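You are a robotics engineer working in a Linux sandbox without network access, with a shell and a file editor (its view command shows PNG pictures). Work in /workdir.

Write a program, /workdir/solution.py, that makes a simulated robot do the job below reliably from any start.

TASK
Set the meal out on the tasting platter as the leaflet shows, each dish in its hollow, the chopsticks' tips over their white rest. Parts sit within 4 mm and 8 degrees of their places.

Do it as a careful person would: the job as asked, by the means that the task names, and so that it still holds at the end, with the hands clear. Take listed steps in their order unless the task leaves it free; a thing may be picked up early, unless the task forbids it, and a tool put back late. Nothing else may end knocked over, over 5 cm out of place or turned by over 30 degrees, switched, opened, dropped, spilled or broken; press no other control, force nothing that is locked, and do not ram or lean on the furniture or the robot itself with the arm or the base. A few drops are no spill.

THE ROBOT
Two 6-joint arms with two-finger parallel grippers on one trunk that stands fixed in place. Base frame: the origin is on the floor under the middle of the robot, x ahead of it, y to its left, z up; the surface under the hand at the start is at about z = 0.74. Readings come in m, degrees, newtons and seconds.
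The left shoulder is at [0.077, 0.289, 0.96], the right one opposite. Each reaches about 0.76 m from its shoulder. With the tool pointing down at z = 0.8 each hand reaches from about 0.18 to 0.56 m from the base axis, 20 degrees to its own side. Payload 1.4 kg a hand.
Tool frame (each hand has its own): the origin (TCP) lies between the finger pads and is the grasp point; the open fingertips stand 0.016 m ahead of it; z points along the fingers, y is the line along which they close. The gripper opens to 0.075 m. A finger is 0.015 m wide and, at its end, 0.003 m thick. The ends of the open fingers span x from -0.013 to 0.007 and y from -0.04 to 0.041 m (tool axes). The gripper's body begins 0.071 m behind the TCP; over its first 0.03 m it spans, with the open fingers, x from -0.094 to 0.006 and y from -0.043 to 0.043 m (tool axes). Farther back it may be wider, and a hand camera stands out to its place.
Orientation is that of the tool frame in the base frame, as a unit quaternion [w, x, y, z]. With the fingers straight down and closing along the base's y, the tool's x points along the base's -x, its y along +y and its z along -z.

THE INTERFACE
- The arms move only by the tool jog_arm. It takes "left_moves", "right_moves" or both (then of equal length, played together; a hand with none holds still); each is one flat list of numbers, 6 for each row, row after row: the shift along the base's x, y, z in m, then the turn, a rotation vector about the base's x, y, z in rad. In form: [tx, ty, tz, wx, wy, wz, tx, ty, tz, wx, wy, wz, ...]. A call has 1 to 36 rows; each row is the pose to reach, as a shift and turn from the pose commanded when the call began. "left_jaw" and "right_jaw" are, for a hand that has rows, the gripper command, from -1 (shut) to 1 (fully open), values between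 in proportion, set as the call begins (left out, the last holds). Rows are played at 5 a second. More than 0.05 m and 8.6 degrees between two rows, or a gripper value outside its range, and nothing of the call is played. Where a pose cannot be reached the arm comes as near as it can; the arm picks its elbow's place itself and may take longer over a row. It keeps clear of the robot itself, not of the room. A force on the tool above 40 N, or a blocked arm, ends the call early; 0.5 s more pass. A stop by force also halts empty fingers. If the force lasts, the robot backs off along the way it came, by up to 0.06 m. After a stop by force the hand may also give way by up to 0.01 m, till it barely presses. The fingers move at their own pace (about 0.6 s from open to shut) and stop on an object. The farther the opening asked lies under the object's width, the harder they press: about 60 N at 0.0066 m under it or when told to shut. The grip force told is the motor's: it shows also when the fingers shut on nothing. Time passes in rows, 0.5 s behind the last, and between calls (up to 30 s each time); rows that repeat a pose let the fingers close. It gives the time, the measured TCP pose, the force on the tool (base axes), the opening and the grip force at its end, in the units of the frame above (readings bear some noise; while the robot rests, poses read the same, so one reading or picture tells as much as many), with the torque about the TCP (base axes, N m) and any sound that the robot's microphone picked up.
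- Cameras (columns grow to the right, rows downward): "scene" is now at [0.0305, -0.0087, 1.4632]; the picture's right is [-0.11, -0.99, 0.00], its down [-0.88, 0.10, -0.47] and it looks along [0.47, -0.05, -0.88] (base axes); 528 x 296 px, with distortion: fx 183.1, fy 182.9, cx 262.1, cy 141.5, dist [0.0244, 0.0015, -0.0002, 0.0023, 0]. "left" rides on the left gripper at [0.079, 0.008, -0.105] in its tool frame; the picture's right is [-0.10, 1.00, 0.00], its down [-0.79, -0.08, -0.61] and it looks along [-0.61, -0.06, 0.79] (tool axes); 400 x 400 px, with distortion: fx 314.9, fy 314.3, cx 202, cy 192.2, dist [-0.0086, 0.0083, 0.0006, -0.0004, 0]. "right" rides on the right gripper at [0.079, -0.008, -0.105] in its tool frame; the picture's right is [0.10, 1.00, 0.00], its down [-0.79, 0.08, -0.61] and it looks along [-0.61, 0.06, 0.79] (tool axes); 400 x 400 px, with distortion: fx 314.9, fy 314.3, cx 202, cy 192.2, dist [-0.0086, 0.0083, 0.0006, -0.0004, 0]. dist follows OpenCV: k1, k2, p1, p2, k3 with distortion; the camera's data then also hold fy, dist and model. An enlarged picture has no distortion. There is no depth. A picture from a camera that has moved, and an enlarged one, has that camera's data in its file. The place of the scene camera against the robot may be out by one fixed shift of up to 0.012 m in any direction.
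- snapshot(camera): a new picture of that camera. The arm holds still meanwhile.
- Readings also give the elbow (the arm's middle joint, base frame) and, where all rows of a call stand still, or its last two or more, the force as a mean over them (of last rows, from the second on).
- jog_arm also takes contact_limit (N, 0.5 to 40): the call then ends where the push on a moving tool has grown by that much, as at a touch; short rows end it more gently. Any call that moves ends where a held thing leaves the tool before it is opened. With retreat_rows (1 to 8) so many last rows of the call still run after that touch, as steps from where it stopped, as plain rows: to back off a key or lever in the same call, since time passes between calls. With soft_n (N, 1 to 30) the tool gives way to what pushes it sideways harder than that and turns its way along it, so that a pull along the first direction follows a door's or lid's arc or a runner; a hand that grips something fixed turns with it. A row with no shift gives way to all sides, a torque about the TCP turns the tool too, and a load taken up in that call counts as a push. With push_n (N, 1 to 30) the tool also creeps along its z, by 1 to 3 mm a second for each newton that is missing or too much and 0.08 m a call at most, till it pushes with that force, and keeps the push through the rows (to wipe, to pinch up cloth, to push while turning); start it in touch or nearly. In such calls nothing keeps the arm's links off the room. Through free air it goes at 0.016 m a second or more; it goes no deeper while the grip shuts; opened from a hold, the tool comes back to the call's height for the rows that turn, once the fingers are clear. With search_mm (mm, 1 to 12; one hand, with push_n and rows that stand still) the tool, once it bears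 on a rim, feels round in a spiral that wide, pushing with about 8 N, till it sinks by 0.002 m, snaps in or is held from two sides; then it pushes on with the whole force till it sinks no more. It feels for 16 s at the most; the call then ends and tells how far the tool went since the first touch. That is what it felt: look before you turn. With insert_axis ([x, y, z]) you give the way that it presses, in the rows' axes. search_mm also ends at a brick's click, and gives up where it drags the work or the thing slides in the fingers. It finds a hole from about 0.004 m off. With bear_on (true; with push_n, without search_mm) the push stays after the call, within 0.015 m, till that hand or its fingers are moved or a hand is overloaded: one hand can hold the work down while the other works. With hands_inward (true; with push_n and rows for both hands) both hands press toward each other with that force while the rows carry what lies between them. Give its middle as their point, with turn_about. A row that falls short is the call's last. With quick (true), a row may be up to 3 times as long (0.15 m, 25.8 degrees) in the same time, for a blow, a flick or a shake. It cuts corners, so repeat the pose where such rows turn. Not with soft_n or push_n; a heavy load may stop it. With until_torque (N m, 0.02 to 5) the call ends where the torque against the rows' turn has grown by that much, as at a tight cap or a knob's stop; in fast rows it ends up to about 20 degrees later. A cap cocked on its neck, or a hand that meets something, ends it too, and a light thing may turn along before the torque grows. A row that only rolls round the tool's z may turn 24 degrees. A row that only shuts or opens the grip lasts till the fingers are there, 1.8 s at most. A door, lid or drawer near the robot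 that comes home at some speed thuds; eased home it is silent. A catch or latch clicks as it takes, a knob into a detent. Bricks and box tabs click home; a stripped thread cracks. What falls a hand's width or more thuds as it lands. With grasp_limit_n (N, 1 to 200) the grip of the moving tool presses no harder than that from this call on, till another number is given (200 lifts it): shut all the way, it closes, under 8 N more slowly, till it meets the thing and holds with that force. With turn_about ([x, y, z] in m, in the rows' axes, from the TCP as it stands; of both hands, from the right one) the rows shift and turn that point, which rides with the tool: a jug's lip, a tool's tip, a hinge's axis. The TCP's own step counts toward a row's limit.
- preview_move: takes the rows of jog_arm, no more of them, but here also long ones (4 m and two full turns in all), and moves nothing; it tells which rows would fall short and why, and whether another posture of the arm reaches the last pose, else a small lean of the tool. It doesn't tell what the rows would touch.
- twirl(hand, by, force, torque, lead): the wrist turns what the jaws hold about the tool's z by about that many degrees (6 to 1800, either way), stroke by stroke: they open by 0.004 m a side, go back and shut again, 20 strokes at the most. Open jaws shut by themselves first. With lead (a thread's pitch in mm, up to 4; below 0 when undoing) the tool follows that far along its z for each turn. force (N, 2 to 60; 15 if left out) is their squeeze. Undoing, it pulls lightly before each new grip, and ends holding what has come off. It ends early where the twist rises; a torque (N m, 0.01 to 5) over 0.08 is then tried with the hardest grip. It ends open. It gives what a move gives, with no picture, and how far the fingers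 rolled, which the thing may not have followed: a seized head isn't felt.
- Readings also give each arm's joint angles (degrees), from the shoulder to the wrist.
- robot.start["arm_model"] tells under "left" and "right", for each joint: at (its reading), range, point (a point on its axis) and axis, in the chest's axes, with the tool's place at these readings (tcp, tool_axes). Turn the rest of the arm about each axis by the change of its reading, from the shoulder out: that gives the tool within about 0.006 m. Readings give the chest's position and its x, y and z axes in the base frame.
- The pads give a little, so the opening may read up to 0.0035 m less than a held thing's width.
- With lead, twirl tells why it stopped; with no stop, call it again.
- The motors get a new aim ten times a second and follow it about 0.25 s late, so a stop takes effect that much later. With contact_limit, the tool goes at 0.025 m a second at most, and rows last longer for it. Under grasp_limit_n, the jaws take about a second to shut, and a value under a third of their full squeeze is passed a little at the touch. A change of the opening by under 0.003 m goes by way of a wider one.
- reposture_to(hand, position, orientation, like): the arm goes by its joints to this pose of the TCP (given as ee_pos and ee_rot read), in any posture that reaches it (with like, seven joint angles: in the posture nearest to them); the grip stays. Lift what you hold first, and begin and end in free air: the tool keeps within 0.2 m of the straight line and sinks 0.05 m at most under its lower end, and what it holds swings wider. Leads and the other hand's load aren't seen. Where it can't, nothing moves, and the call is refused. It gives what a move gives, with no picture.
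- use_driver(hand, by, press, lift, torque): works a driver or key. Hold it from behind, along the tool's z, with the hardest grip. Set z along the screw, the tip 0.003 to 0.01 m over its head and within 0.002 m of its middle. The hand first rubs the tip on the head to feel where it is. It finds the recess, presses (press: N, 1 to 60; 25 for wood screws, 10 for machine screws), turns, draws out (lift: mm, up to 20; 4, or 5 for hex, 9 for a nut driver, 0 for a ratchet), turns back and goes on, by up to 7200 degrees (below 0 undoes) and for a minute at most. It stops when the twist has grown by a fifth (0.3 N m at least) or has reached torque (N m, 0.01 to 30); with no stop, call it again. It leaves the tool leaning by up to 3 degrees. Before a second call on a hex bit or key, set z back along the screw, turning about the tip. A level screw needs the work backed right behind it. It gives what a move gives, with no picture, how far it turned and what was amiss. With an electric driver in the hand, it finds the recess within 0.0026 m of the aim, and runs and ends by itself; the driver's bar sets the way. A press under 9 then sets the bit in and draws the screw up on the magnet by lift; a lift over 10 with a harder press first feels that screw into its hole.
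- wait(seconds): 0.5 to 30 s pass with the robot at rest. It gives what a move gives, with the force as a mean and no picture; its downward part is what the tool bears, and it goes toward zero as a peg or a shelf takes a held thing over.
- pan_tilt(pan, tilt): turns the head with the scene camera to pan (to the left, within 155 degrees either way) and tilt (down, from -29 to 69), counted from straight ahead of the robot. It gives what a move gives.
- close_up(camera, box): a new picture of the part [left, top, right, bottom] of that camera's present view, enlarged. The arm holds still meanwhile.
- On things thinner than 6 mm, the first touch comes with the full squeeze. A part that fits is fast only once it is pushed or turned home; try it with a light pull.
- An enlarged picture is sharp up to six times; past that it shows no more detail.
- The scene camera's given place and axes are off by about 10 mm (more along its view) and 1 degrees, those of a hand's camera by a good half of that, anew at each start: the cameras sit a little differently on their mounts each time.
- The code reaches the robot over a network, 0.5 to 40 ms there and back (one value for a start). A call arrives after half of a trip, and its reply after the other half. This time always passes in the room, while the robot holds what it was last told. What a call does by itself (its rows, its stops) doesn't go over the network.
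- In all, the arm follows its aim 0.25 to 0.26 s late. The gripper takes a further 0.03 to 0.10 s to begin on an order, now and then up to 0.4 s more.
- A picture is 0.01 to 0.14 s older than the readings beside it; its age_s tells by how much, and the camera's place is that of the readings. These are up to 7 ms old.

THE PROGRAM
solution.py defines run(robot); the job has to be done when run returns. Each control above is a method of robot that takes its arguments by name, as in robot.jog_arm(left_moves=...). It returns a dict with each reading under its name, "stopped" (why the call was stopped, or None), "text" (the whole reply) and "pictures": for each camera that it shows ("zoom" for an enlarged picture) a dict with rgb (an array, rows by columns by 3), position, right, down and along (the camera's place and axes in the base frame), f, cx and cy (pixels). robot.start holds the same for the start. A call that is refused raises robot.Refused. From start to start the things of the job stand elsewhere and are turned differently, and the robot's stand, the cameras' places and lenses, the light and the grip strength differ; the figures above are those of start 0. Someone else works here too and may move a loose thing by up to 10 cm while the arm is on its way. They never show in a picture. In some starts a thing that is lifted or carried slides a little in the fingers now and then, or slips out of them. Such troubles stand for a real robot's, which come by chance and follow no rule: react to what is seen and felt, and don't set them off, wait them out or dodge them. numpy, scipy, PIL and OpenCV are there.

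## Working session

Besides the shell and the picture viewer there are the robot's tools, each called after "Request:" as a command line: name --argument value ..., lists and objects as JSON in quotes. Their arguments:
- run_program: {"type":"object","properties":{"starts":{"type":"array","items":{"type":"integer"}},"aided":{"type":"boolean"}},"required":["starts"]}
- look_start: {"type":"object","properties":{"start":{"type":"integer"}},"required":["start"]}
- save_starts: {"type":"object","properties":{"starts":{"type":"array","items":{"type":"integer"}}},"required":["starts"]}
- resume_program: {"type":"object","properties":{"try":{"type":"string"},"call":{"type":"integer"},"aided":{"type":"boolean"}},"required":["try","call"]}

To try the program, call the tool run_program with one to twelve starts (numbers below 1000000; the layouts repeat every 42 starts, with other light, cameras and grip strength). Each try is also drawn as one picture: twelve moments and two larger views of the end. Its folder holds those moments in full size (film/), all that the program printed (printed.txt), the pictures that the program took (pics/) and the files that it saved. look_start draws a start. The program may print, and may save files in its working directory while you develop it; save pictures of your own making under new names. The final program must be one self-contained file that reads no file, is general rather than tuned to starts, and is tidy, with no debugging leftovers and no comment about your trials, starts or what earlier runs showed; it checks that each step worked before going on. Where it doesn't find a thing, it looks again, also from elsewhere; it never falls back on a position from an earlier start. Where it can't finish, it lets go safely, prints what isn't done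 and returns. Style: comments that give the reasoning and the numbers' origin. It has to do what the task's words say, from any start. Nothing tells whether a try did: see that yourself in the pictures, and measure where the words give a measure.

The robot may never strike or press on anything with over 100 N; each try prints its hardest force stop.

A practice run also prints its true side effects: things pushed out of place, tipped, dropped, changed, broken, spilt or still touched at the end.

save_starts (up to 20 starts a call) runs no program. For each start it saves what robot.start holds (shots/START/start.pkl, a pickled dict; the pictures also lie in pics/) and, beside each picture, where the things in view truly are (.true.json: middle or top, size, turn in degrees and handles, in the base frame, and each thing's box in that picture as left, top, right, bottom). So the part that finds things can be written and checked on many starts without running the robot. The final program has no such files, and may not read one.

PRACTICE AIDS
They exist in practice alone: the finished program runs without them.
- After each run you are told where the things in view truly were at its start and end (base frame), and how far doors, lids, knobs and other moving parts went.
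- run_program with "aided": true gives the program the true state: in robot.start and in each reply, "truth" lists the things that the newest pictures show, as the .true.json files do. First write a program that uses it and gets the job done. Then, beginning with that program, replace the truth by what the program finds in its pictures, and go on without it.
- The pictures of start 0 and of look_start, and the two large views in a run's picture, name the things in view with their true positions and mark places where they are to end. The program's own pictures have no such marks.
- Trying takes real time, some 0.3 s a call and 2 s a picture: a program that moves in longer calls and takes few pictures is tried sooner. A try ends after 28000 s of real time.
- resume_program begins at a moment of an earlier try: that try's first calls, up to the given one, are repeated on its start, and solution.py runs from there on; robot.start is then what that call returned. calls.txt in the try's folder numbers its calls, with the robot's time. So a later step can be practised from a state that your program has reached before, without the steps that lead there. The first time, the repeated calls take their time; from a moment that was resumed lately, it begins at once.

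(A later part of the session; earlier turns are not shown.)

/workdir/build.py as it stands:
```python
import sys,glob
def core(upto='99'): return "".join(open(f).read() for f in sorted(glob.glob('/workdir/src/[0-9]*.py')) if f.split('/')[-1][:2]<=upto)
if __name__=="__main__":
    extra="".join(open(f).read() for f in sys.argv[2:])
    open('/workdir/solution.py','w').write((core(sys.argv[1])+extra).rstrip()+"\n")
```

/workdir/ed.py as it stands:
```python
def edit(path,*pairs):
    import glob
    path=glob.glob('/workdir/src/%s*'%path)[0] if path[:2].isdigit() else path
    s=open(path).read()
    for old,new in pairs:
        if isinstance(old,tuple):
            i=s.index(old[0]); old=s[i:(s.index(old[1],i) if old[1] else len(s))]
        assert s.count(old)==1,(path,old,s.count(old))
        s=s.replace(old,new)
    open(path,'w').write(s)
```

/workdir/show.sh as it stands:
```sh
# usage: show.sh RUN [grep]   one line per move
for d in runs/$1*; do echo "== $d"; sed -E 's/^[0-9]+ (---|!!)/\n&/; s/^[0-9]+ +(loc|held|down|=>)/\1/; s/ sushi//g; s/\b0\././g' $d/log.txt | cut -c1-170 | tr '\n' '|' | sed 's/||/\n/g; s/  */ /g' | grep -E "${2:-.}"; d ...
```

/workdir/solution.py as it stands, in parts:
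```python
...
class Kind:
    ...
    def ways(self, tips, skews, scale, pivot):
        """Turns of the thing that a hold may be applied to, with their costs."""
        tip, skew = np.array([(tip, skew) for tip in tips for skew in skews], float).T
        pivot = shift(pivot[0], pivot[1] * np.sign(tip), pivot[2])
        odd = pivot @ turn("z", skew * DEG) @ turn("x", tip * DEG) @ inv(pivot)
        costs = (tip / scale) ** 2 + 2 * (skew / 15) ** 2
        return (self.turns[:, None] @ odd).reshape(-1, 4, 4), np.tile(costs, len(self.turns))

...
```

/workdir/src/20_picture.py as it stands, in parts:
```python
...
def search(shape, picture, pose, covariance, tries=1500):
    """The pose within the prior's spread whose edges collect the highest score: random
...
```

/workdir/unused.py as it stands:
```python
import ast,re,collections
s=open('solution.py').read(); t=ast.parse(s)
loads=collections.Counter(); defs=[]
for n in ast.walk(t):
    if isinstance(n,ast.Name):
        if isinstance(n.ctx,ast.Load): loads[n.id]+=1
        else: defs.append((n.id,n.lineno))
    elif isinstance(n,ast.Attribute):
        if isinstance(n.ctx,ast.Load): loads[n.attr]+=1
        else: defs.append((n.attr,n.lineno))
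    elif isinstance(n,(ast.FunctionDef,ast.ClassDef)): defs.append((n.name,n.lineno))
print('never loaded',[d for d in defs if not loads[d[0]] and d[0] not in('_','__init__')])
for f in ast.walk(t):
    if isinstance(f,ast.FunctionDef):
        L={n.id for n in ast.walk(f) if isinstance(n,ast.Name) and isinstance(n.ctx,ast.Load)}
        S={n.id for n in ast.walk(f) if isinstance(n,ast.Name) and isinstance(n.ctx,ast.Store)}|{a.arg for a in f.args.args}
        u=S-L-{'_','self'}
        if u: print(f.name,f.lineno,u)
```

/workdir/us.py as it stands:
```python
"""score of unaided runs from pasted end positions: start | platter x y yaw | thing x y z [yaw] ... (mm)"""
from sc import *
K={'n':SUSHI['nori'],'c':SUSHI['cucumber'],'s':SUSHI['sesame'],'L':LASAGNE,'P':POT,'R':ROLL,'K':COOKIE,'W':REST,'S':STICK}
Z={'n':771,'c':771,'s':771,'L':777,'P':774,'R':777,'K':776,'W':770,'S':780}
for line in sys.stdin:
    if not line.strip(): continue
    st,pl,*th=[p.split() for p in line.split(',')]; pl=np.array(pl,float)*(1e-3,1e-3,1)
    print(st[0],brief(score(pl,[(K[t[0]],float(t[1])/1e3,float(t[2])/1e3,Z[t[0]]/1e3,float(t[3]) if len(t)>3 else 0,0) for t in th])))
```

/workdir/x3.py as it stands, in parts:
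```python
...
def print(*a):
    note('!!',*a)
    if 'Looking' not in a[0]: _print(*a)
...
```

View /workdir/my/a.png

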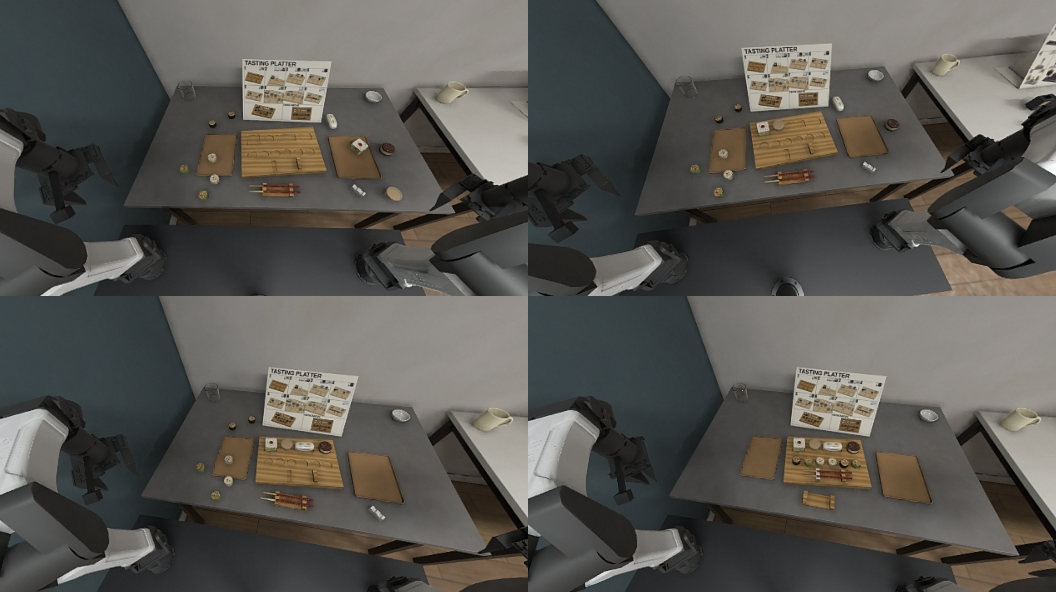

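```bash
cd /workdir && bash show.sh 030 'summer' | cut -c1-420; for r in 024 027; do bash show.sh $r summer | grep -v "^==" | sed -E 's/^([0-9]+) --- summer roll (\[[^]]*\]) ([^|]*)\|.*(down [^|]*).*=> (.*)/\1 \2 \3 \4 \5/' | cut -c1-150; done
```

```text
== runs/030_start31
160 --- summer roll [69.4 -37.0] 3.13 right tilt 35|loc 1.00 [-3.0 -2.2 .2]|loc 1.00 [-.8 -3.1 .5]|held .83 .98 d [1.0 -.3 .8] e [-1.4 -3.5 1.6] 2 |held .77 .92 d [1.2 -.5 .9] e [1.1 -3.2 .8] 1 |down [1.5 .5 .5] F 4.00 tilt 36|189 survey lasagn [2.6 -1.0 -.0] 0|=> seen [.2 3.3 -.0] 0d true [.3 4.6 .0] tilt 0
189 --- summer roll [57.9 -11.9] 1.66 right tilt 16|loc .94 [-.1 -1.3 .1]|loc .96 [.6 -1.0 -.3]|held .85 .87 d [1.4 .6 .4] e [1.4 .6 -2.1] 1 |held .81 .92 d [1.5 .6 .6] e [1.3 -.7 -.4] 3 |held .83 .89 d [1.5 .6 .4] e [.6 -2.1 -.6] 3 |held .89 .92 d [1.4 .5 .3] e [.3 -1.9 -1.2] 3 |held .89 .92 d [1.4 .5 .4] e [.8 -1.8 -1.0] 3 |down [2.8 1.3 .5] F -.40 tilt 16|225 survey lasagn [2.7 -1.1 -.0] 0|=> seen [3.8 1.6 -.0] 0d
225 --- summer roll [58.4 -12.1] 1.66 right tilt 16|loc .89 [-.2 -1.0 -.2]|loc .86 [.6 -.7 -.8]|held .83 .88 d [.2 .5 -.3] e [1.8 -.9 -2.0] 0 |held .87 .91 d [.3 .6 -.3] e [3.0 -1.1 -1.7] 3 |down [-.7 -.6 .4] F .10 tilt 16|251 survey lasagn [2.8 -1.1 -.0] 0|=> seen [-3.6 .3 -.1] 1d true [-3.7 1.7 .0] tilt 0
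251 --- summer roll [57.6 -12.3] 1.68 right tilt 16|loc .90 [-.2 -1.4 -.0]|loc .97 [.0 -1.3 -.2]|held .80 .81 d [-1.2 .5 -.9] e [.6 -1.3 .2] 1 |held .85 .92 d [-1.1 .6 -1.0] e [.2 -.3 -.2] 1 |held .81 .90 d [-1.2 .6 -1.0] e [.2 -1.2 -.1] 1 |down [.7 1.9 .0] F 3.10 tilt 17
== runs/030_start73
152 --- summer roll [69.4 -37.1] 3.13 right tilt 35|loc .98 [-3.2 -2.0 .2]|loc .92 [2.8 -2.7 5.9]|held .70 .91 d [4.5 .0 5.1] e [1.4 -2.6 -.4] 1 SLID|held .89 .91 d [.2 .1 .2] e [.4 -.5 -.9] 1 |down [.4 .4 -1.4] F .90 tilt 35|180 survey lasagn [2.9 -1.4 -.0] 0|=> seen [-.3 .7 -.0] 0d true [.3 1.6 .0] tilt 0
144 [46.4 -37.7] .43 right tilt 10 down [-.3 -.6 .1] F .60 tilt 9 seen [-.8 -.9 -.0] 0d true [-1.0 -1.0 .0] tilt 0
202 [37.4 -18.2] 1.69 left tilt 28 down [.1 -.6 -.2] F 2.40 tilt 28 seen [-.1 -.1 .0] 0d true [.6 .4 .0] tilt 0
220 --- summer roll [41.9 -28.6] .96 right tilt 20|loc 1.00 [.1 .3 .6]|loc .94 [-.4 -.5 .8]|229 back_off open 22.50 [41.6 -28.6 79.5]
239 [41.8 -28.2] 1.11 right tilt 20 down [.8 .5 .4] F 2.30 tilt 19 seen [.3 1.2 .0] 0d true [.4 1.7 .0] tilt 0
147 [57.0 -45.0] 2.73 right tilt 29 down [.4 .1 .6] F 1.80 tilt 29 seen [-.6 1.5 -.0] 1d true [-.1 1.7 .0] tilt 0
141 [39.0 -29.6] .71 right tilt 10 down [.9 .5 .3] F 1.50 tilt 10 seen [.5 .6 -.0] 1d true [.2 -.1 .0] tilt 0
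306 [54.2 -22.2] 5.44 right tilt 32 down [-.5 .1 -.4] F .70 tilt 34 seen [.1 .3 -.0] 2d true [.8 -.1 .0] tilt 0
185 [71.9 -39.7] 4.99 right tilt 48 down [1.2 -.6 .5] F 2.20 tilt 48 seen [.1 .7 -.0] 1d true [1.1 1.3 .0] tilt 0
144 [61.9 -34.2] 1.48 right tilt 15 down [.7 1.6 .3] F 2.00 tilt 15 seen [.0 3.2 -.0] 0d true [-.6 2.5 .0] tilt 0
173 [54.3 -10.7] .95 right tilt 10 down [1.0 .4 .6] F 3.00 tilt 10 seen [.1 .5 -.0] 0d true [-.6 .5 .0] tilt 0
171 [50.4 -24.8] 7.13 right tilt 6 down [.4 .2 .3] F 2.20 tilt 6 seen [-298.7 -71.9 -19.1] 59d true [-300.0 -72.9 -19.0] tilt 0
198 [32.0 -11.2] 4.25 right tilt 19 down [-2.1 -.6 -.2] F .60 tilt 20 seen [-.9 -.1 -.0] 1d true [-1.0 1.1 .0] tilt 0
180 [68.9 -26.3] 4.67 right tilt 44 down [2.9 .8 .1] F 1.70 tilt 45 seen [3.2 1.9 -.0] 0d true [3.7 1.4 .0] tilt 0
222 [57.3 -3.0] 2.15 right tilt 16 down [-.1 -.7 .2] F 2.30 tilt 16 seen [-.6 -.0 -.0] 0d true [-.2 -.6 .0] tilt 0
150 [68.1 -32.6] 4.22 right tilt 30 down [2.0 1.0 1.0] F 3.20 tilt 30 seen [1.8 2.9 -.0] 1d true [1.1 3.1 .0] tilt 0
192 [45.6 -3.7] .44 right tilt 0 down [-.4 .7 .7] F 2.20 tilt 1 seen [-.4 -.1 -.0] 0d true [-.9 .1 .0] tilt 0
180 [49.7 -34.0] 1.24 right tilt 12 down [.6 .6 .6] F -.50 tilt 10 seen [-.8 .1 .0] 1d true [.0 .1 .0] tilt 0
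140 [72.3 -32.0] 7.50 right tilt 51 down [1.3 -.9 -1.0] F 1.30 tilt 47 seen [-1.2 -.1 -.0] 1d true [-1.7 -.3 .0] tilt 0
231 [53.3 -22.0] 5.44 right tilt 32 down [-.5 -.5 .3] F 2.10 tilt 33 seen [-.7 -1.2 .0] 0d true [-1.2 -1.2 .0] tilt 0
```

```bash
cd /workdir && cat > t11.py <<'EOF'
import glob,re,numpy as np,collections
R=collections.defaultdict(list)
for f in sorted(glob.glob('runs/0*/log.txt')):
    if int(f[5:8])<14: continue
    name=None
    for l in open(f):
        if ' --- ' in l: name=l.split()[2]; dn=None; e=None
        m=re.search(r'held.* e \[(.+?)\] (\d+)',l)
        if m: e=np.array(m[1].split(),float); tl=int(m[2])
        m=re.search(r'down \[(.*?)\]',l)
        if m: dn=np.array(m[1].split(),float)
        m=re.search(r'true \[(.*?)\]',l)
        if m and dn is not None and e is not None:
            t=np.array(m[1].split(),float)
            if np.linalg.norm(t)<12: R[name].append((dn[0],e[0],t[0],tl))
for k in('summer','white'):
    a=np.array(R[k]); print(k,len(a)); print(' '.join('(%.1f e%.1f>%.1f t%d)'%tuple(x) for x in a[np.argsort(a[:,0])] if abs(x[0])>1.2 or x[3]>2))
EOF
python3 t11.py
```

```text
summer 64
(-2.1 e0.5>-1.0 t4) (-1.7 e1.1>-2.5 t2) (-0.9 e-1.8>0.2 t3) (-0.8 e0.1>-1.8 t4) (-0.7 e3.0>-3.7 t3) (-0.5 e-0.9>0.8 t5) (-0.5 e0.9>-1.2 t4) (-0.5 e0.4>0.3 t5) (-0.2 e2.5>-1.0 t3) (-0.2 e-0.8>-0.8 t3) (-0.2 e-0.1>-0.0 t3) (0.3 e0.3>0.9 t5) (0.4 e0.8>3.4 t16) (0.8 e0.1>0.2 t3) (0.8 e-0.8>0.2 t5) (1.2 e0.2>3.3 t5) (1.3 e4.1>-1.7 t5) (1.5 e1.1>0.3 t1) (2.0 e0.6>1.1 t2) (2.8 e0.8>4.3 t3) (2.9 e0.1>3.7 t4) (3.4 e-0.3>3.8 t2)
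white 36
(-1.5 e0.1>-1.0 t1) (-1.3 e-0.2>-1.1 t1) (1.4 e0.2>-1.5 t1)
```

```bash
cd /workdir && cat > /tmp/e.py <<'EOF'
from ed import edit
edit('70',("""        slim = height < 0.01
        self.pick_ways = self.ways(tips if slim else (0,), skews, 25, (0, 0, height / 2))
        self.put_ways = self.ways(tips, (0,), 14 if slim else 6, (0, -self.half_y * slim, 0))
""","""        slim = height < 0.01
        self.pick_ways = self.ways(tips if slim else (0,), skews, 25, self.middle)
        self.put_ways = self.ways(tips, (0,), 14 if slim else 6, (0, -self.half_y, 0) if slim else self.middle)
"""),("""        # down tipped about its length, and settles. A chopstick""","""        # down tipped about its middle, and settles. A chopstick"""))
EOF
PYTHONPATH=. python3 /tmp/e.py; python3 build.py 90; python3 unused.py; awk 'length>120{print FNR": "length}' solution.py; OMP_NUM_THREADS=1 timeout 500 python3 fake.py '(2,)' | cut -c1-300; md5sum solution.py; cp solution.py my/final_v2.py
```

```text
never loaded [('OUTLINE', 403)]
score 916 {'kind'}
score 934 {'kind'}
2 92s lasagn@[ 0.48 -0.36] 3.9r(9,p-0,l-0)(-3,p-0,l-0)RELAY; summer@[ 0.51 -0.25] 5.5r(-29,p35,l-11)(67,p35,l-15)
39597191fab0dca994c83202e191ec7d  solution.py
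```

Request:
run_program --starts '[35,36,37,38,39,40,41]' --aided false

```text
start 35: the program ran to its end; ended at 840 s after 468 calls; force stops 0; side effects: none; picture: runs/031_start35/film.png
truly, at the start (base frame, m): tasting platter middle [0.429, -0.048, 0.76], turned -94.0 degrees; nori sushi piece middle [0.234, 0.256, 0.752], turned -85.0 degrees; cucumber sushi piece middle [0.351, 0.393, 0.752], turned 143.0 degrees; sesame sushi piece middle [0.375, 0.202, 0.756], turned -93.0 degrees; nori sushi piece middle [0.496, 0.376, 0.752], turned 24.0 degrees; cucumber sushi piece middle [0.566, 0.23, 0.752], turned -96.0 degrees; lasagne square middle [0.411, -0.544, 0.758], turned 42.0 degrees; peanut sauce pot middle [0.646, -0.342, 0.756], turned 105.0 degrees; mint summer roll middle [0.454, -0.318, 0.762], turned -104.0 degrees; small cookie sandwich middle [0.369, -0.362, 0.761], turned -179.0 degrees; chopstick rest middle [0.248, -0.159, 0.751], turned 167.0 degrees; red chopstick middle [0.214, 0.007, 0.761], turned -92.0 degrees; red chopstick middle [0.238, 0.006, 0.761], turned -92.0 degrees; sushi tray middle [0.37, 0.248, 0.745], turned -91.0 degrees; chopstick holder middle [0.225, -0.009, 0.751], turned -92.0 degrees; takeaway tray middle [0.387, -0.363, 0.745], turned -93.0 degrees
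truly, at the end (base frame, m): tasting platter middle [0.429, -0.048, 0.76], turned -94.0 degrees; nori sushi piece middle [0.403, -0.127, 0.771], turned -149.0 degrees; cucumber sushi piece middle [0.414, 0.035, 0.771], turned 94.0 degrees; sesame sushi piece middle [0.406, -0.073, 0.771], turned 118.0 degrees; sesame sushi piece middle [0.408, -0.019, 0.771], turned -99.0 degrees; nori sushi piece middle [0.417, 0.089, 0.771], turned -25.0 degrees; cucumber sushi piece middle [0.398, -0.182, 0.771], turned -160.0 degrees; lasagne square middle [0.505, 0.073, 0.777], turned 85.0 degrees; peanut sauce pot middle [0.499, -0.005, 0.774], turned 144.0 degrees; mint summer roll middle [0.493, -0.089, 0.777], turned -93.0 degrees; small cookie sandwich middle [0.487, -0.186, 0.776], turned -153.0 degrees; chopstick rest middle [0.346, -0.002, 0.77], turned 86.0 degrees; red chopstick middle [0.356, -0.041, 0.78], turned -95.0 degrees; red chopstick middle [0.331, -0.044, 0.78], turned -94.0 degrees; sushi tray middle [0.37, 0.248, 0.745], turned -91.0 degrees; takeaway tray middle [0.387, -0.363, 0.745], turned -93.0 degrees
Looking again: the left arm was stopped: stopped in row 6 (left hand): the held thing left the tool; the commanded pose is now the measured one
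The meal is set out.

start 36: the program ran to its end; ended at 820 s after 465 calls; force stops 0; side effects: none; picture: runs/031_start36/film.png
truly, at the start (base frame, m): tasting platter middle [0.478, -0.041, 0.76], turned -81.0 degrees; nori sushi piece middle [0.395, 0.303, 0.756], turned 92.0 degrees; sesame sushi piece middle [0.268, 0.239, 0.752], turned -33.0 degrees; sesame sushi piece middle [0.344, 0.418, 0.752], turned -113.0 degrees; nori sushi piece middle [0.481, 0.29, 0.756], turned -7.0 degrees; cucumber sushi piece middle [0.522, 0.224, 0.756], turned 145.0 degrees; lasagne square middle [0.63, -0.517, 0.758], turned 91.0 degrees; peanut sauce pot middle [0.415, -0.412, 0.76], turned -160.0 degrees; mint summer roll middle [0.361, -0.541, 0.758], turned 50.0 degrees; small cookie sandwich middle [0.391, -0.318, 0.761], turned -93.0 degrees; chopstick rest middle [0.267, -0.225, 0.751], turned -97.0 degrees; red chopstick middle [0.248, -0.034, 0.761], turned -81.0 degrees; red chopstick middle [0.271, -0.03, 0.761], turned -81.0 degrees; chopstick holder middle [0.262, -0.047, 0.751], turned -81.0 degrees; sushi tray middle [0.45, 0.26, 0.745], turned -90.0 degrees; takeaway tray middle [0.454, -0.367, 0.745], turned -93.0 degrees
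truly, at the end (base frame, m): tasting platter middle [0.478, -0.041, 0.76], turned -81.0 degrees; nori sushi piece middle [0.47, -0.123, 0.771], turned -4.0 degrees; cucumber sushi piece middle [0.478, -0.179, 0.771], turned 144.0 degrees; sesame sushi piece middle [0.46, -0.072, 0.771], turned -25.0 degrees; sesame sushi piece middle [0.452, -0.017, 0.771], turned -179.0 degrees; nori sushi piece middle [0.435, 0.087, 0.771], turned -42.0 degrees; cucumber sushi piece middle [0.445, 0.035, 0.771], turned 109.0 degrees; lasagne square middle [0.524, 0.094, 0.777], turned 98.0 degrees; peanut sauce pot middle [0.537, 0.017, 0.774], turned -91.0 degrees; mint summer roll middle [0.55, -0.065, 0.777], turned -81.0 degrees; small cookie sandwich middle [0.564, -0.163, 0.776], turned 142.0 degrees; chopstick rest middle [0.388, -0.015, 0.77], turned -81.0 degrees; red chopstick middle [0.382, -0.056, 0.78], turned -81.0 degrees; red chopstick middle [0.407, -0.053, 0.78], turned -81.0 degrees; sushi tray middle [0.45, 0.26, 0.745], turned -90.0 degrees; takeaway tray middle [0.454, -0.367, 0.745], turned -93.0 degrees
Looking again: the sesame sushi is not where it was
The meal is set out.

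start 37: the program ran to its end; ended at 904 s after 515 calls; force stops 0; side effects: none; picture: runs/031_start37/film.png
truly, at the start (base frame, m): tasting platter middle [0.497, -0.096, 0.76], turned -90.0 degrees; nori sushi piece middle [0.5, 0.23, 0.756], turned 19.0 degrees; cucumber sushi piece middle [0.31, 0.319, 0.752], turned 65.0 degrees; sesame sushi piece middle [0.437, 0.153, 0.756], turned -146.0 degrees; sesame sushi piece middle [0.689, 0.155, 0.752], turned 177.0 degrees; nori sushi piece middle [0.746, 0.311, 0.752], turned 122.0 degrees; cucumber sushi piece middle [0.59, 0.345, 0.752], turned -42.0 degrees; lasagne square middle [0.658, -0.486, 0.758], turned -176.0 degrees; peanut sauce pot middle [0.321, -0.339, 0.756], turned -57.0 degrees; mint summer roll middle [0.493, -0.358, 0.762], turned -169.0 degrees; small cookie sandwich middle [0.519, -0.585, 0.757], turned -4.0 degrees; chopstick rest middle [0.343, -0.447, 0.751], turned 57.0 degrees; red chopstick middle [0.29, 0.026, 0.761], turned -87.0 degrees; red chopstick middle [0.314, 0.028, 0.761], turned -87.0 degrees; chopstick holder middle [0.302, 0.012, 0.751], turned -87.0 degrees; sushi tray middle [0.5, 0.21, 0.745], turned -90.0 degrees
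truly, at the end (base frame, m): tasting platter middle [0.497, -0.096, 0.76], turned -90.0 degrees; nori sushi piece middle [0.476, 0.038, 0.771], turned -71.0 degrees; cucumber sushi piece middle [0.474, -0.014, 0.771], turned -85.0 degrees; sesame sushi piece middle [0.474, -0.068, 0.771], turned -101.0 degrees; sesame sushi piece middle [0.476, -0.124, 0.771], turned 147.0 degrees; nori sushi piece middle [0.477, -0.178, 0.771], turned 61.0 degrees; cucumber sushi piece middle [0.476, -0.232, 0.771], turned -71.0 degrees; lasagne square middle [0.56, 0.029, 0.777], turned 179.0 degrees; peanut sauce pot middle [0.563, -0.049, 0.774], turned 3.0 degrees; mint summer roll middle [0.562, -0.132, 0.777], turned 90.0 degrees; small cookie sandwich middle [0.565, -0.23, 0.776], turned 41.0 degrees; chopstick rest middle [0.411, -0.057, 0.77], turned 90.0 degrees; red chopstick middle [0.399, -0.097, 0.78], turned -91.0 degrees; red chopstick middle [0.424, -0.099, 0.78], turned -90.0 degrees; takeaway tray middle [0.5, -0.425, 0.745], turned -90.0 degrees
The meal is set out.

start 38: the program ran to its end; ended at 742 s after 417 calls; force stops 0; side effects: none; picture: runs/031_start38/film.png
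truly, at the start (base frame, m): tasting platter middle [0.473, -0.048, 0.76], turned -93.0 degrees; nori sushi piece middle [0.29, 0.244, 0.752], turned -124.0 degrees; cucumber sushi piece middle [0.497, 0.401, 0.752], turned 100.0 degrees; sesame sushi piece middle [0.417, 0.403, 0.752], turned 174.0 degrees; sesame sushi piece middle [0.492, 0.285, 0.756], turned -61.0 degrees; cucumber sushi piece middle [0.616, 0.2, 0.752], turned 172.0 degrees; lasagne square middle [0.4, -0.516, 0.758], turned -18.0 degrees; peanut sauce pot middle [0.648, -0.39, 0.756], turned 26.0 degrees; mint summer roll middle [0.504, -0.395, 0.762], turned -89.0 degrees; small cookie sandwich middle [0.397, -0.382, 0.761], turned 149.0 degrees; chopstick rest middle [0.287, -0.44, 0.751], turned 30.0 degrees; red chopstick middle [0.271, -0.029, 0.761], turned -88.0 degrees; red chopstick middle [0.295, -0.028, 0.761], turned -88.0 degrees; chopstick holder middle [0.283, -0.043, 0.751], turned -88.0 degrees; sushi tray middle [0.45, 0.26, 0.745], turned -90.0 degrees; takeaway tray middle [0.47, -0.37, 0.745], turned -89.0 degrees
truly, at the end (base frame, m): tasting platter middle [0.473, -0.048, 0.76], turned -93.0 degrees; nori sushi piece middle [0.457, 0.088, 0.771], turned -142.0 degrees; cucumber sushi piece middle [0.454, 0.034, 0.771], turned 7.0 degrees; sesame sushi piece middle [0.453, -0.019, 0.771], turned 111.0 degrees; sesame sushi piece middle [0.451, -0.074, 0.771], turned -109.0 degrees; nori sushi piece middle [0.449, -0.129, 0.771], turned 21.0 degrees; cucumber sushi piece middle [0.446, -0.183, 0.771], turned 124.0 degrees; lasagne square middle [0.544, 0.074, 0.777], turned -3.0 degrees; peanut sauce pot middle [0.541, -0.003, 0.774], turned 68.0 degrees;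 mint summer roll middle [0.538, -0.086, 0.777], turned -92.0 degrees; small cookie sandwich middle [0.534, -0.183, 0.776], turned 175.0 degrees; chopstick rest middle [0.389, -0.005, 0.77], turned 88.0 degrees; red chopstick middle [0.4, -0.044, 0.78], turned -93.0 degrees; red chopstick middle [0.376, -0.044, 0.78], turned -93.0 degrees; sushi tray middle [0.45, 0.26, 0.745], turned -90.0 degrees; takeaway tray middle [0.47, -0.37, 0.745], turned -89.0 degrees
The meal is set out.

start 39: the program ran to its end; ended at 772 s after 441 calls; force stops 0; side effects: none; picture: runs/031_start39/film.png
truly, at the start (base frame, m): tasting platter middle [0.475, -0.049, 0.76], turned -86.0 degrees; nori sushi piece middle [0.345, 0.386, 0.752], turned -176.0 degrees; cucumber sushi piece middle [0.266, 0.176, 0.752], turned 83.0 degrees; sesame sushi piece middle [0.255, 0.293, 0.752], turned -97.0 degrees; sesame sushi piece middle [0.384, 0.253, 0.756], turned 175.0 degrees; nori sushi piece middle [0.677, 0.247, 0.752], turned -39.0 degrees; cucumber sushi piece middle [0.559, 0.398, 0.752], turned -120.0 degrees; lasagne square middle [0.419, -0.366, 0.762], turned 88.0 degrees; peanut sauce pot middle [0.413, -0.517, 0.756], turned -105.0 degrees; mint summer roll middle [0.599, -0.34, 0.758], turned -101.0 degrees; small cookie sandwich middle [0.501, -0.303, 0.761], turned 33.0 degrees; chopstick rest middle [0.253, -0.158, 0.751], turned -22.0 degrees; red chopstick middle [0.262, 0.02, 0.761], turned -99.0 degrees; red chopstick middle [0.286, 0.017, 0.761], turned -99.0 degrees; takeaway tray middle [0.435, -0.367, 0.745], turned -90.0 degrees; chopstick holder middle [0.272, 0.004, 0.751], turned -99.0 degrees
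truly, at the end (base frame, m): tasting platter middle [0.475, -0.049, 0.76], turned -86.0 degrees; nori sushi piece middle [0.445, 0.085, 0.771], turned 81.0 degrees; cucumber sushi piece middle [0.448, 0.032, 0.771], turned -4.0 degrees; sesame sushi piece middle [0.456, -0.077, 0.771], turned -64.0 degrees; sesame sushi piece middle [0.453, -0.023, 0.771], turned 149.0 degrees; nori sushi piece middle [0.46, -0.132, 0.771], turned -81.0 degrees; cucumber sushi piece middle [0.463, -0.185, 0.771], turned 169.0 degrees; lasagne square middle [0.535, 0.081, 0.777], turned 94.0 degrees; peanut sauce pot middle [0.538, 0.003, 0.774], turned -42.0 degrees; mint summer roll middle [0.543, -0.081, 0.777], turned -85.0 degrees; small cookie sandwich middle [0.549, -0.177, 0.776], turned -10.0 degrees; chopstick rest middle [0.388, -0.014, 0.77], turned -87.0 degrees; red chopstick middle [0.379, -0.054, 0.78], turned -87.0 degrees; red chopstick middle [0.403, -0.053, 0.78], turned -87.0 degrees; sushi tray middle [0.45, 0.26, 0.745], turned -90.0 degrees; takeaway tray middle [0.435, -0.367, 0.745], turned -90.0 degrees
The meal is set out.

start 40: the program ran to its end; ended at 868 s after 515 calls; force stops 0; side effects: none; picture: runs/031_start40/film.png
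truly, at the start (base frame, m): tasting platter middle [0.481, -0.013, 0.76], turned -90.0 degrees; nori sushi piece middle [0.47, 0.26, 0.756], turned -112.0 degrees; cucumber sushi piece middle [0.369, 0.447, 0.752], turned -174.0 degrees; sesame sushi piece middle [0.619, 0.233, 0.752], turned -168.0 degrees; sesame sushi piece middle [0.636, 0.418, 0.752], turned 141.0 degrees; nori sushi piece middle [0.55, 0.452, 0.752], turned 113.0 degrees; cucumber sushi piece middle [0.43, 0.329, 0.756], turned 135.0 degrees; lasagne square middle [0.706, -0.252, 0.758], turned 177.0 degrees; peanut sauce pot middle [0.46, -0.471, 0.756], turned 80.0 degrees; mint summer roll middle [0.434, -0.34, 0.762], turned 162.0 degrees; small cookie sandwich middle [0.272, -0.398, 0.757], turned 25.0 degrees; chopstick rest middle [0.265, -0.18, 0.751], turned -161.0 degrees; red chopstick middle [0.289, 0.032, 0.761], turned -94.0 degrees; red chopstick middle [0.313, 0.031, 0.761], turned -94.0 degrees; takeaway tray middle [0.45, -0.325, 0.745], turned -90.0 degrees; sushi tray middle [0.417, 0.294, 0.745], turned -93.0 degrees
truly, at the end (base frame, m): tasting platter middle [0.481, -0.013, 0.76], turned -90.0 degrees; nori sushi piece middle [0.458, 0.123, 0.771], turned -127.0 degrees; cucumber sushi piece middle [0.458, 0.069, 0.771], turned 103.0 degrees; sesame sushi piece middle [0.458, -0.039, 0.771], turned 131.0 degrees; sesame sushi piece middle [0.461, 0.014, 0.771], turned 112.0 degrees; nori sushi piece middle [0.46, -0.093, 0.771], turned 53.0 degrees; cucumber sushi piece middle [0.46, -0.148, 0.771], turned 60.0 degrees; lasagne square middle [0.547, 0.112, 0.777], turned -1.0 degrees; peanut sauce pot middle [0.548, 0.036, 0.774], turned 139.0 degrees;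 mint summer roll middle [0.547, -0.049, 0.777], turned 89.0 degrees; small cookie sandwich middle [0.549, -0.145, 0.776], turned -34.0 degrees; chopstick rest middle [0.395, 0.027, 0.77], turned -90.0 degrees; red chopstick middle [0.382, -0.014, 0.78], turned -90.0 degrees; red chopstick middle [0.408, -0.013, 0.78], turned -90.0 degrees; sushi tray middle [0.417, 0.294, 0.745], turned -93.0 degrees; takeaway tray middle [0.45, -0.325, 0.745], turned -90.0 degrees
Looking again: the right arm was stopped: stopped in row 3 (right hand): the held thing left the tool; the commanded pose is now the measured one
Looking again: the hand does not get over the sesame sushi
The meal is set out.

start 41: the program ran to its end; ended at 1231 s after 617 calls; force stops 4, the hardest at 40 N; side effects: none; picture: runs/031_start41/film.png
truly, at the start (base frame, m): tasting platter middle [0.415, 0.048, 0.76], turned -89.0 degrees; nori sushi piece middle [0.466, 0.306, 0.756], turned 122.0 degrees; cucumber sushi piece middle [0.22, 0.345, 0.752], turned -31.0 degrees; sesame sushi piece middle [0.687, 0.386, 0.752], turned -38.0 degrees; sesame sushi piece middle [0.462, 0.404, 0.756], turned 132.0 degrees; nori sushi piece middle [0.563, 0.371, 0.752], turned -157.0 degrees; cucumber sushi piece middle [0.226, 0.495, 0.752], turned -50.0 degrees; lasagne square middle [0.46, -0.306, 0.762], turned -36.0 degrees; peanut sauce pot middle [0.248, -0.396, 0.756], turned -61.0 degrees; mint summer roll middle [0.594, -0.238, 0.758], turned -123.0 degrees; small cookie sandwich middle [0.349, -0.305, 0.761], turned -29.0 degrees; chopstick rest middle [0.221, -0.218, 0.751], turned 171.0 degrees; red chopstick middle [0.227, 0.076, 0.761], turned -93.0 degrees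; red chopstick middle [0.251, 0.075, 0.761], turned -93.0 degrees; sushi tray middle [0.4, 0.36, 0.745], turned -90.0 degrees; takeaway tray middle [0.4, -0.275, 0.745], turned -90.0 degrees
truly, at the end (base frame, m): tasting platter middle [0.415, 0.048, 0.76], turned -89.0 degrees; nori sushi piece middle [0.393, -0.032, 0.771], turned 150.0 degrees; cucumber sushi piece middle [0.395, -0.087, 0.771], turned -120.0 degrees; sesame sushi piece middle [0.394, 0.021, 0.771], turned -96.0 degrees; sesame sushi piece middle [0.393, 0.076, 0.771], turned 43.0 degrees; nori sushi piece middle [0.39, 0.183, 0.771], turned 99.0 degrees; cucumber sushi piece middle [0.391, 0.13, 0.771], turned 175.0 degrees; lasagne square middle [0.479, 0.177, 0.777], turned 90.0 degrees; peanut sauce pot middle [0.48, 0.096, 0.774], turned 76.0 degrees; mint summer roll middle [0.594, -0.238, 0.758], turned -123.0 degrees; small cookie sandwich middle [0.482, -0.083, 0.776], turned 2.0 degrees; chopstick rest middle [0.221, -0.218, 0.751], turned 171.0 degrees; red chopstick middle [0.227, 0.076, 0.761], turned -93.0 degrees; red chopstick middle [0.251, 0.075, 0.761], turned -93.0 degrees; sushi tray middle [0.4, 0.36, 0.745], turned -90.0 degrees; takeaway tray middle [0.4, -0.275, 0.745], turned -90.0 degrees
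Looking again: the right arm was stopped: stopped in row 9 (right hand): the force on the tool passed its limit at 40 N (the readings are from after the stop); the commanded pose is now the measured one
Looking again: the summer roll is not where it was
Looking again: the right arm was stopped: stopped in row 1 (right hand): the force on the tool passed its limit at 40 N (the readings are from after the stop); the commanded pose is now the measured one
Looking again: the hand does not get over the summer roll
Looking again: the summer roll is not where it was
Looking again: the right arm was stopped: stopped in row 1 (right hand): the force on the tool passed its limit at 40 N (the readings are from after the stop); the commanded pose is now the measured one
Looking again: the right arm was stopped: stopped in row 9 (right hand): the force on the tool passed its limit at 40 N (the readings are from after the stop); the commanded pose is now the measured one
Looking again: the summer roll is not where it was
Looking again: the summer roll is not where it was
Looking again: a summer roll is not to be seen
Looking again: the hand does not get over the white rest
Looking again: the hand does not get over the white rest
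Looking again: the fingers do not get down beside the white rest
Looking again: the fingers do not get down beside the white rest
Looking again: the hand does not get over the white rest
Looking again: the hand does not get over the white rest
Looking again: the hand does not get over the white rest
Looking again: the hand does not get over the white rest
Not done: summer roll, white rest, chopstick, chopstick
```

```bash
cd /workdir && md5sum solution.py && OMP_NUM_THREADS=1 python3 us.py <<'EOF'
35,429 -48 -94,n 403 -127,c 414 35,s 406 -73,s 408 -19,n 417 89,c 398 -182,L 505 73 85,P 499 -5,R 493 -89 -93,K 487 -186,W 346 -2 86,S 356 -41 -95,S 331 -44 -94
36,478 -41 -81,n 470 -123,c 478 -179,s 460 -72,s 452 -17,n 435 87,c 445 35,L 524 94 98,P 537 17,R 550 -65 -81,K 564 -163,W 388 -15 -81,S 382 -56 -81,S 407 -53 -81
37,497 -96 -90,n 476 38,c 474 -14,s 474 -68,s 476 -124,n 477 -178,c 476 -232,L 560 29 179,P 563 -49,R 562 -132 90,K 565 -230,W 411 -57 90,S 399 -97 -91,S 424 -99 -90
38,473 -48 -93,n 457 88,c 454 34,s 453 -19,s 451 -74,n 449 -129,c 446 -183,L 544 74 -3,P 541 -3,R 538 -86 -92,K 534 -183,W 389 -5 88,S 400 -44 -93,S 376 -44 -93
39,475 -49 -86,n 445 85,c 448 32,s 456 -77,s 453 -23,n 460 -132,c 463 -185,L 535 81 94,P 538 3,R 543 -81 -85,K 549 -177,W 388 -14 -87,S 379 -54 -87,S 403 -53 -87
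40,481 -13 -90,n 458 123,c 458 69,s 458 -39,s 461 14,n 460 -93,c 460 -148,L 547 112 -1,P 548 36,R 547 -49 89,K 549 -145,W 395 27 -90,S 382 -14 -90,S 408 -13 -90
EOF
```

```text
39597191fab0dca994c83202e191ec7d  solution.py
35 OK   chops 2.7 lasag 2.2 chops 2.0 turn 1 tilt 0
36 OK   cucum 1.8 lasag 1.8 summe 1.6 turn 1 tilt 0
37 OK   chops 2.4 cooki 2.1 nori  2.0 turn 2 tilt 0
38 OK   nori  1.9 cucum 1.7 sesam 1.4 turn 1 tilt 0
39 OK   lasag 2.5 nori  2.1 cucum 1.9 turn 1 tilt 0
40 OK   sesam 1.9 sesam 1.8 nori  1.8 turn 1 tilt 0
```

View /workdir/runs/031_start41/film.png

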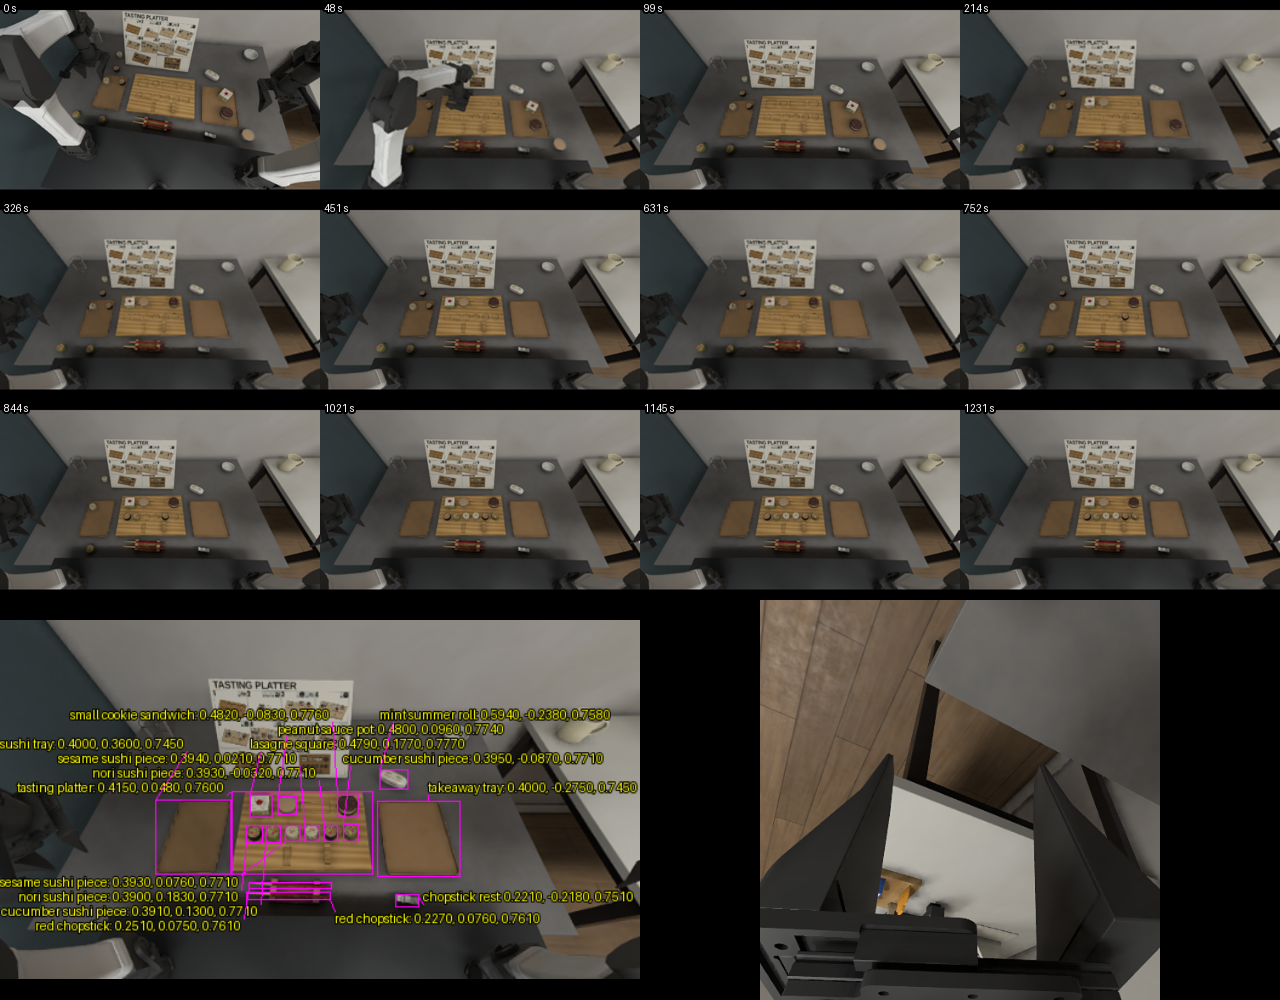

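```bash
cd /workdir; ls; ls runs | tail -20; cat runs/031_start41/printed.txt | head -80; wc -l solution.py src/*
```

```text
ba.py
ba2.py
build.py
dbg.py
ed.py
ev_hand.py
ev_pano.py
fake.py
kin.py
kin0.py
lib.py
lib0.py
log.txt
mk.py
my
pics
plan_test.py
replay.py
runs
sc.py
shots
show.sh
solution.py
src
src_bak1
src_bak2
src_bak3
st.py
start0
t.py
t10.py
t11.py
t2.py
t3.py
t4.py
t5.py
t6.py
t7.py
t8.py
t9.py
tile.py
tune.py
unused.py
us.py
v1.py
v2.py
v3.py
v4.py
vis0.py
x1.py
x2.py
x3.py
x4.py
x5.py
x6.py
x7.py
xinj.py
xrec.py
027_start56
027_start59
027_start67
028_start28
028_start29
028_start30
028_start31
028_start32
028_start33
028_start34
029_start31
030_start31
030_start73
031_start35
031_start36
031_start37
031_start38
031_start39
031_start40
031_start41
Looking again: the right arm was stopped: stopped in row 9 (right hand): the force on the tool passed its limit at 40 N (the readings are from after the stop); the commanded pose is now the measured one
Looking again: the summer roll is not where it was
Looking again: the right arm was stopped: stopped in row 1 (right hand): the force on the tool passed its limit at 40 N (the readings are from after the stop); the commanded pose is now the measured one
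Looking again: the hand does not get over the summer roll
Looking again: the summer roll is not where it was
Looking again: the right arm was stopped: stopped in row 1 (right hand): the force on the tool passed its limit at 40 N (the readings are from after the stop); the commanded pose is now the measured one
Looking again: the right arm was stopped: stopped in row 9 (right hand): the force on the tool passed its limit at 40 N (the readings are from after the stop); the commanded pose is now the measured one
Looking again: the summer roll is not where it was
Looking again: the summer roll is not where it was
Looking again: a summer roll is not to be seen
Looking again: the hand does not get over the white rest
Looking again: the hand does not get over the white rest
Looking again: the fingers do not get down beside the white rest
Looking again: the fingers do not get down beside the white rest
Looking again: the hand does not get over the white rest
Looking again: the hand does not get over the white rest
Looking again: the hand does not get over the white rest
Looking again: the hand does not get over the white rest
Not done: summer roll, white rest, chopstick, chopstick
  1928 solution.py
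   172 src/10_geometry.py
   186 src/20_picture.py
    74 src/30_platter.py
   122 src/40_calibration.py
   134 src/50_arm.py
   192 src/60_eyes.py
    84 src/65_shapes.py
   139 src/70_things.py
   189 src/75_planner.py
   290 src/80_sight.py
   346 src/90_job.py
  3856 total
```

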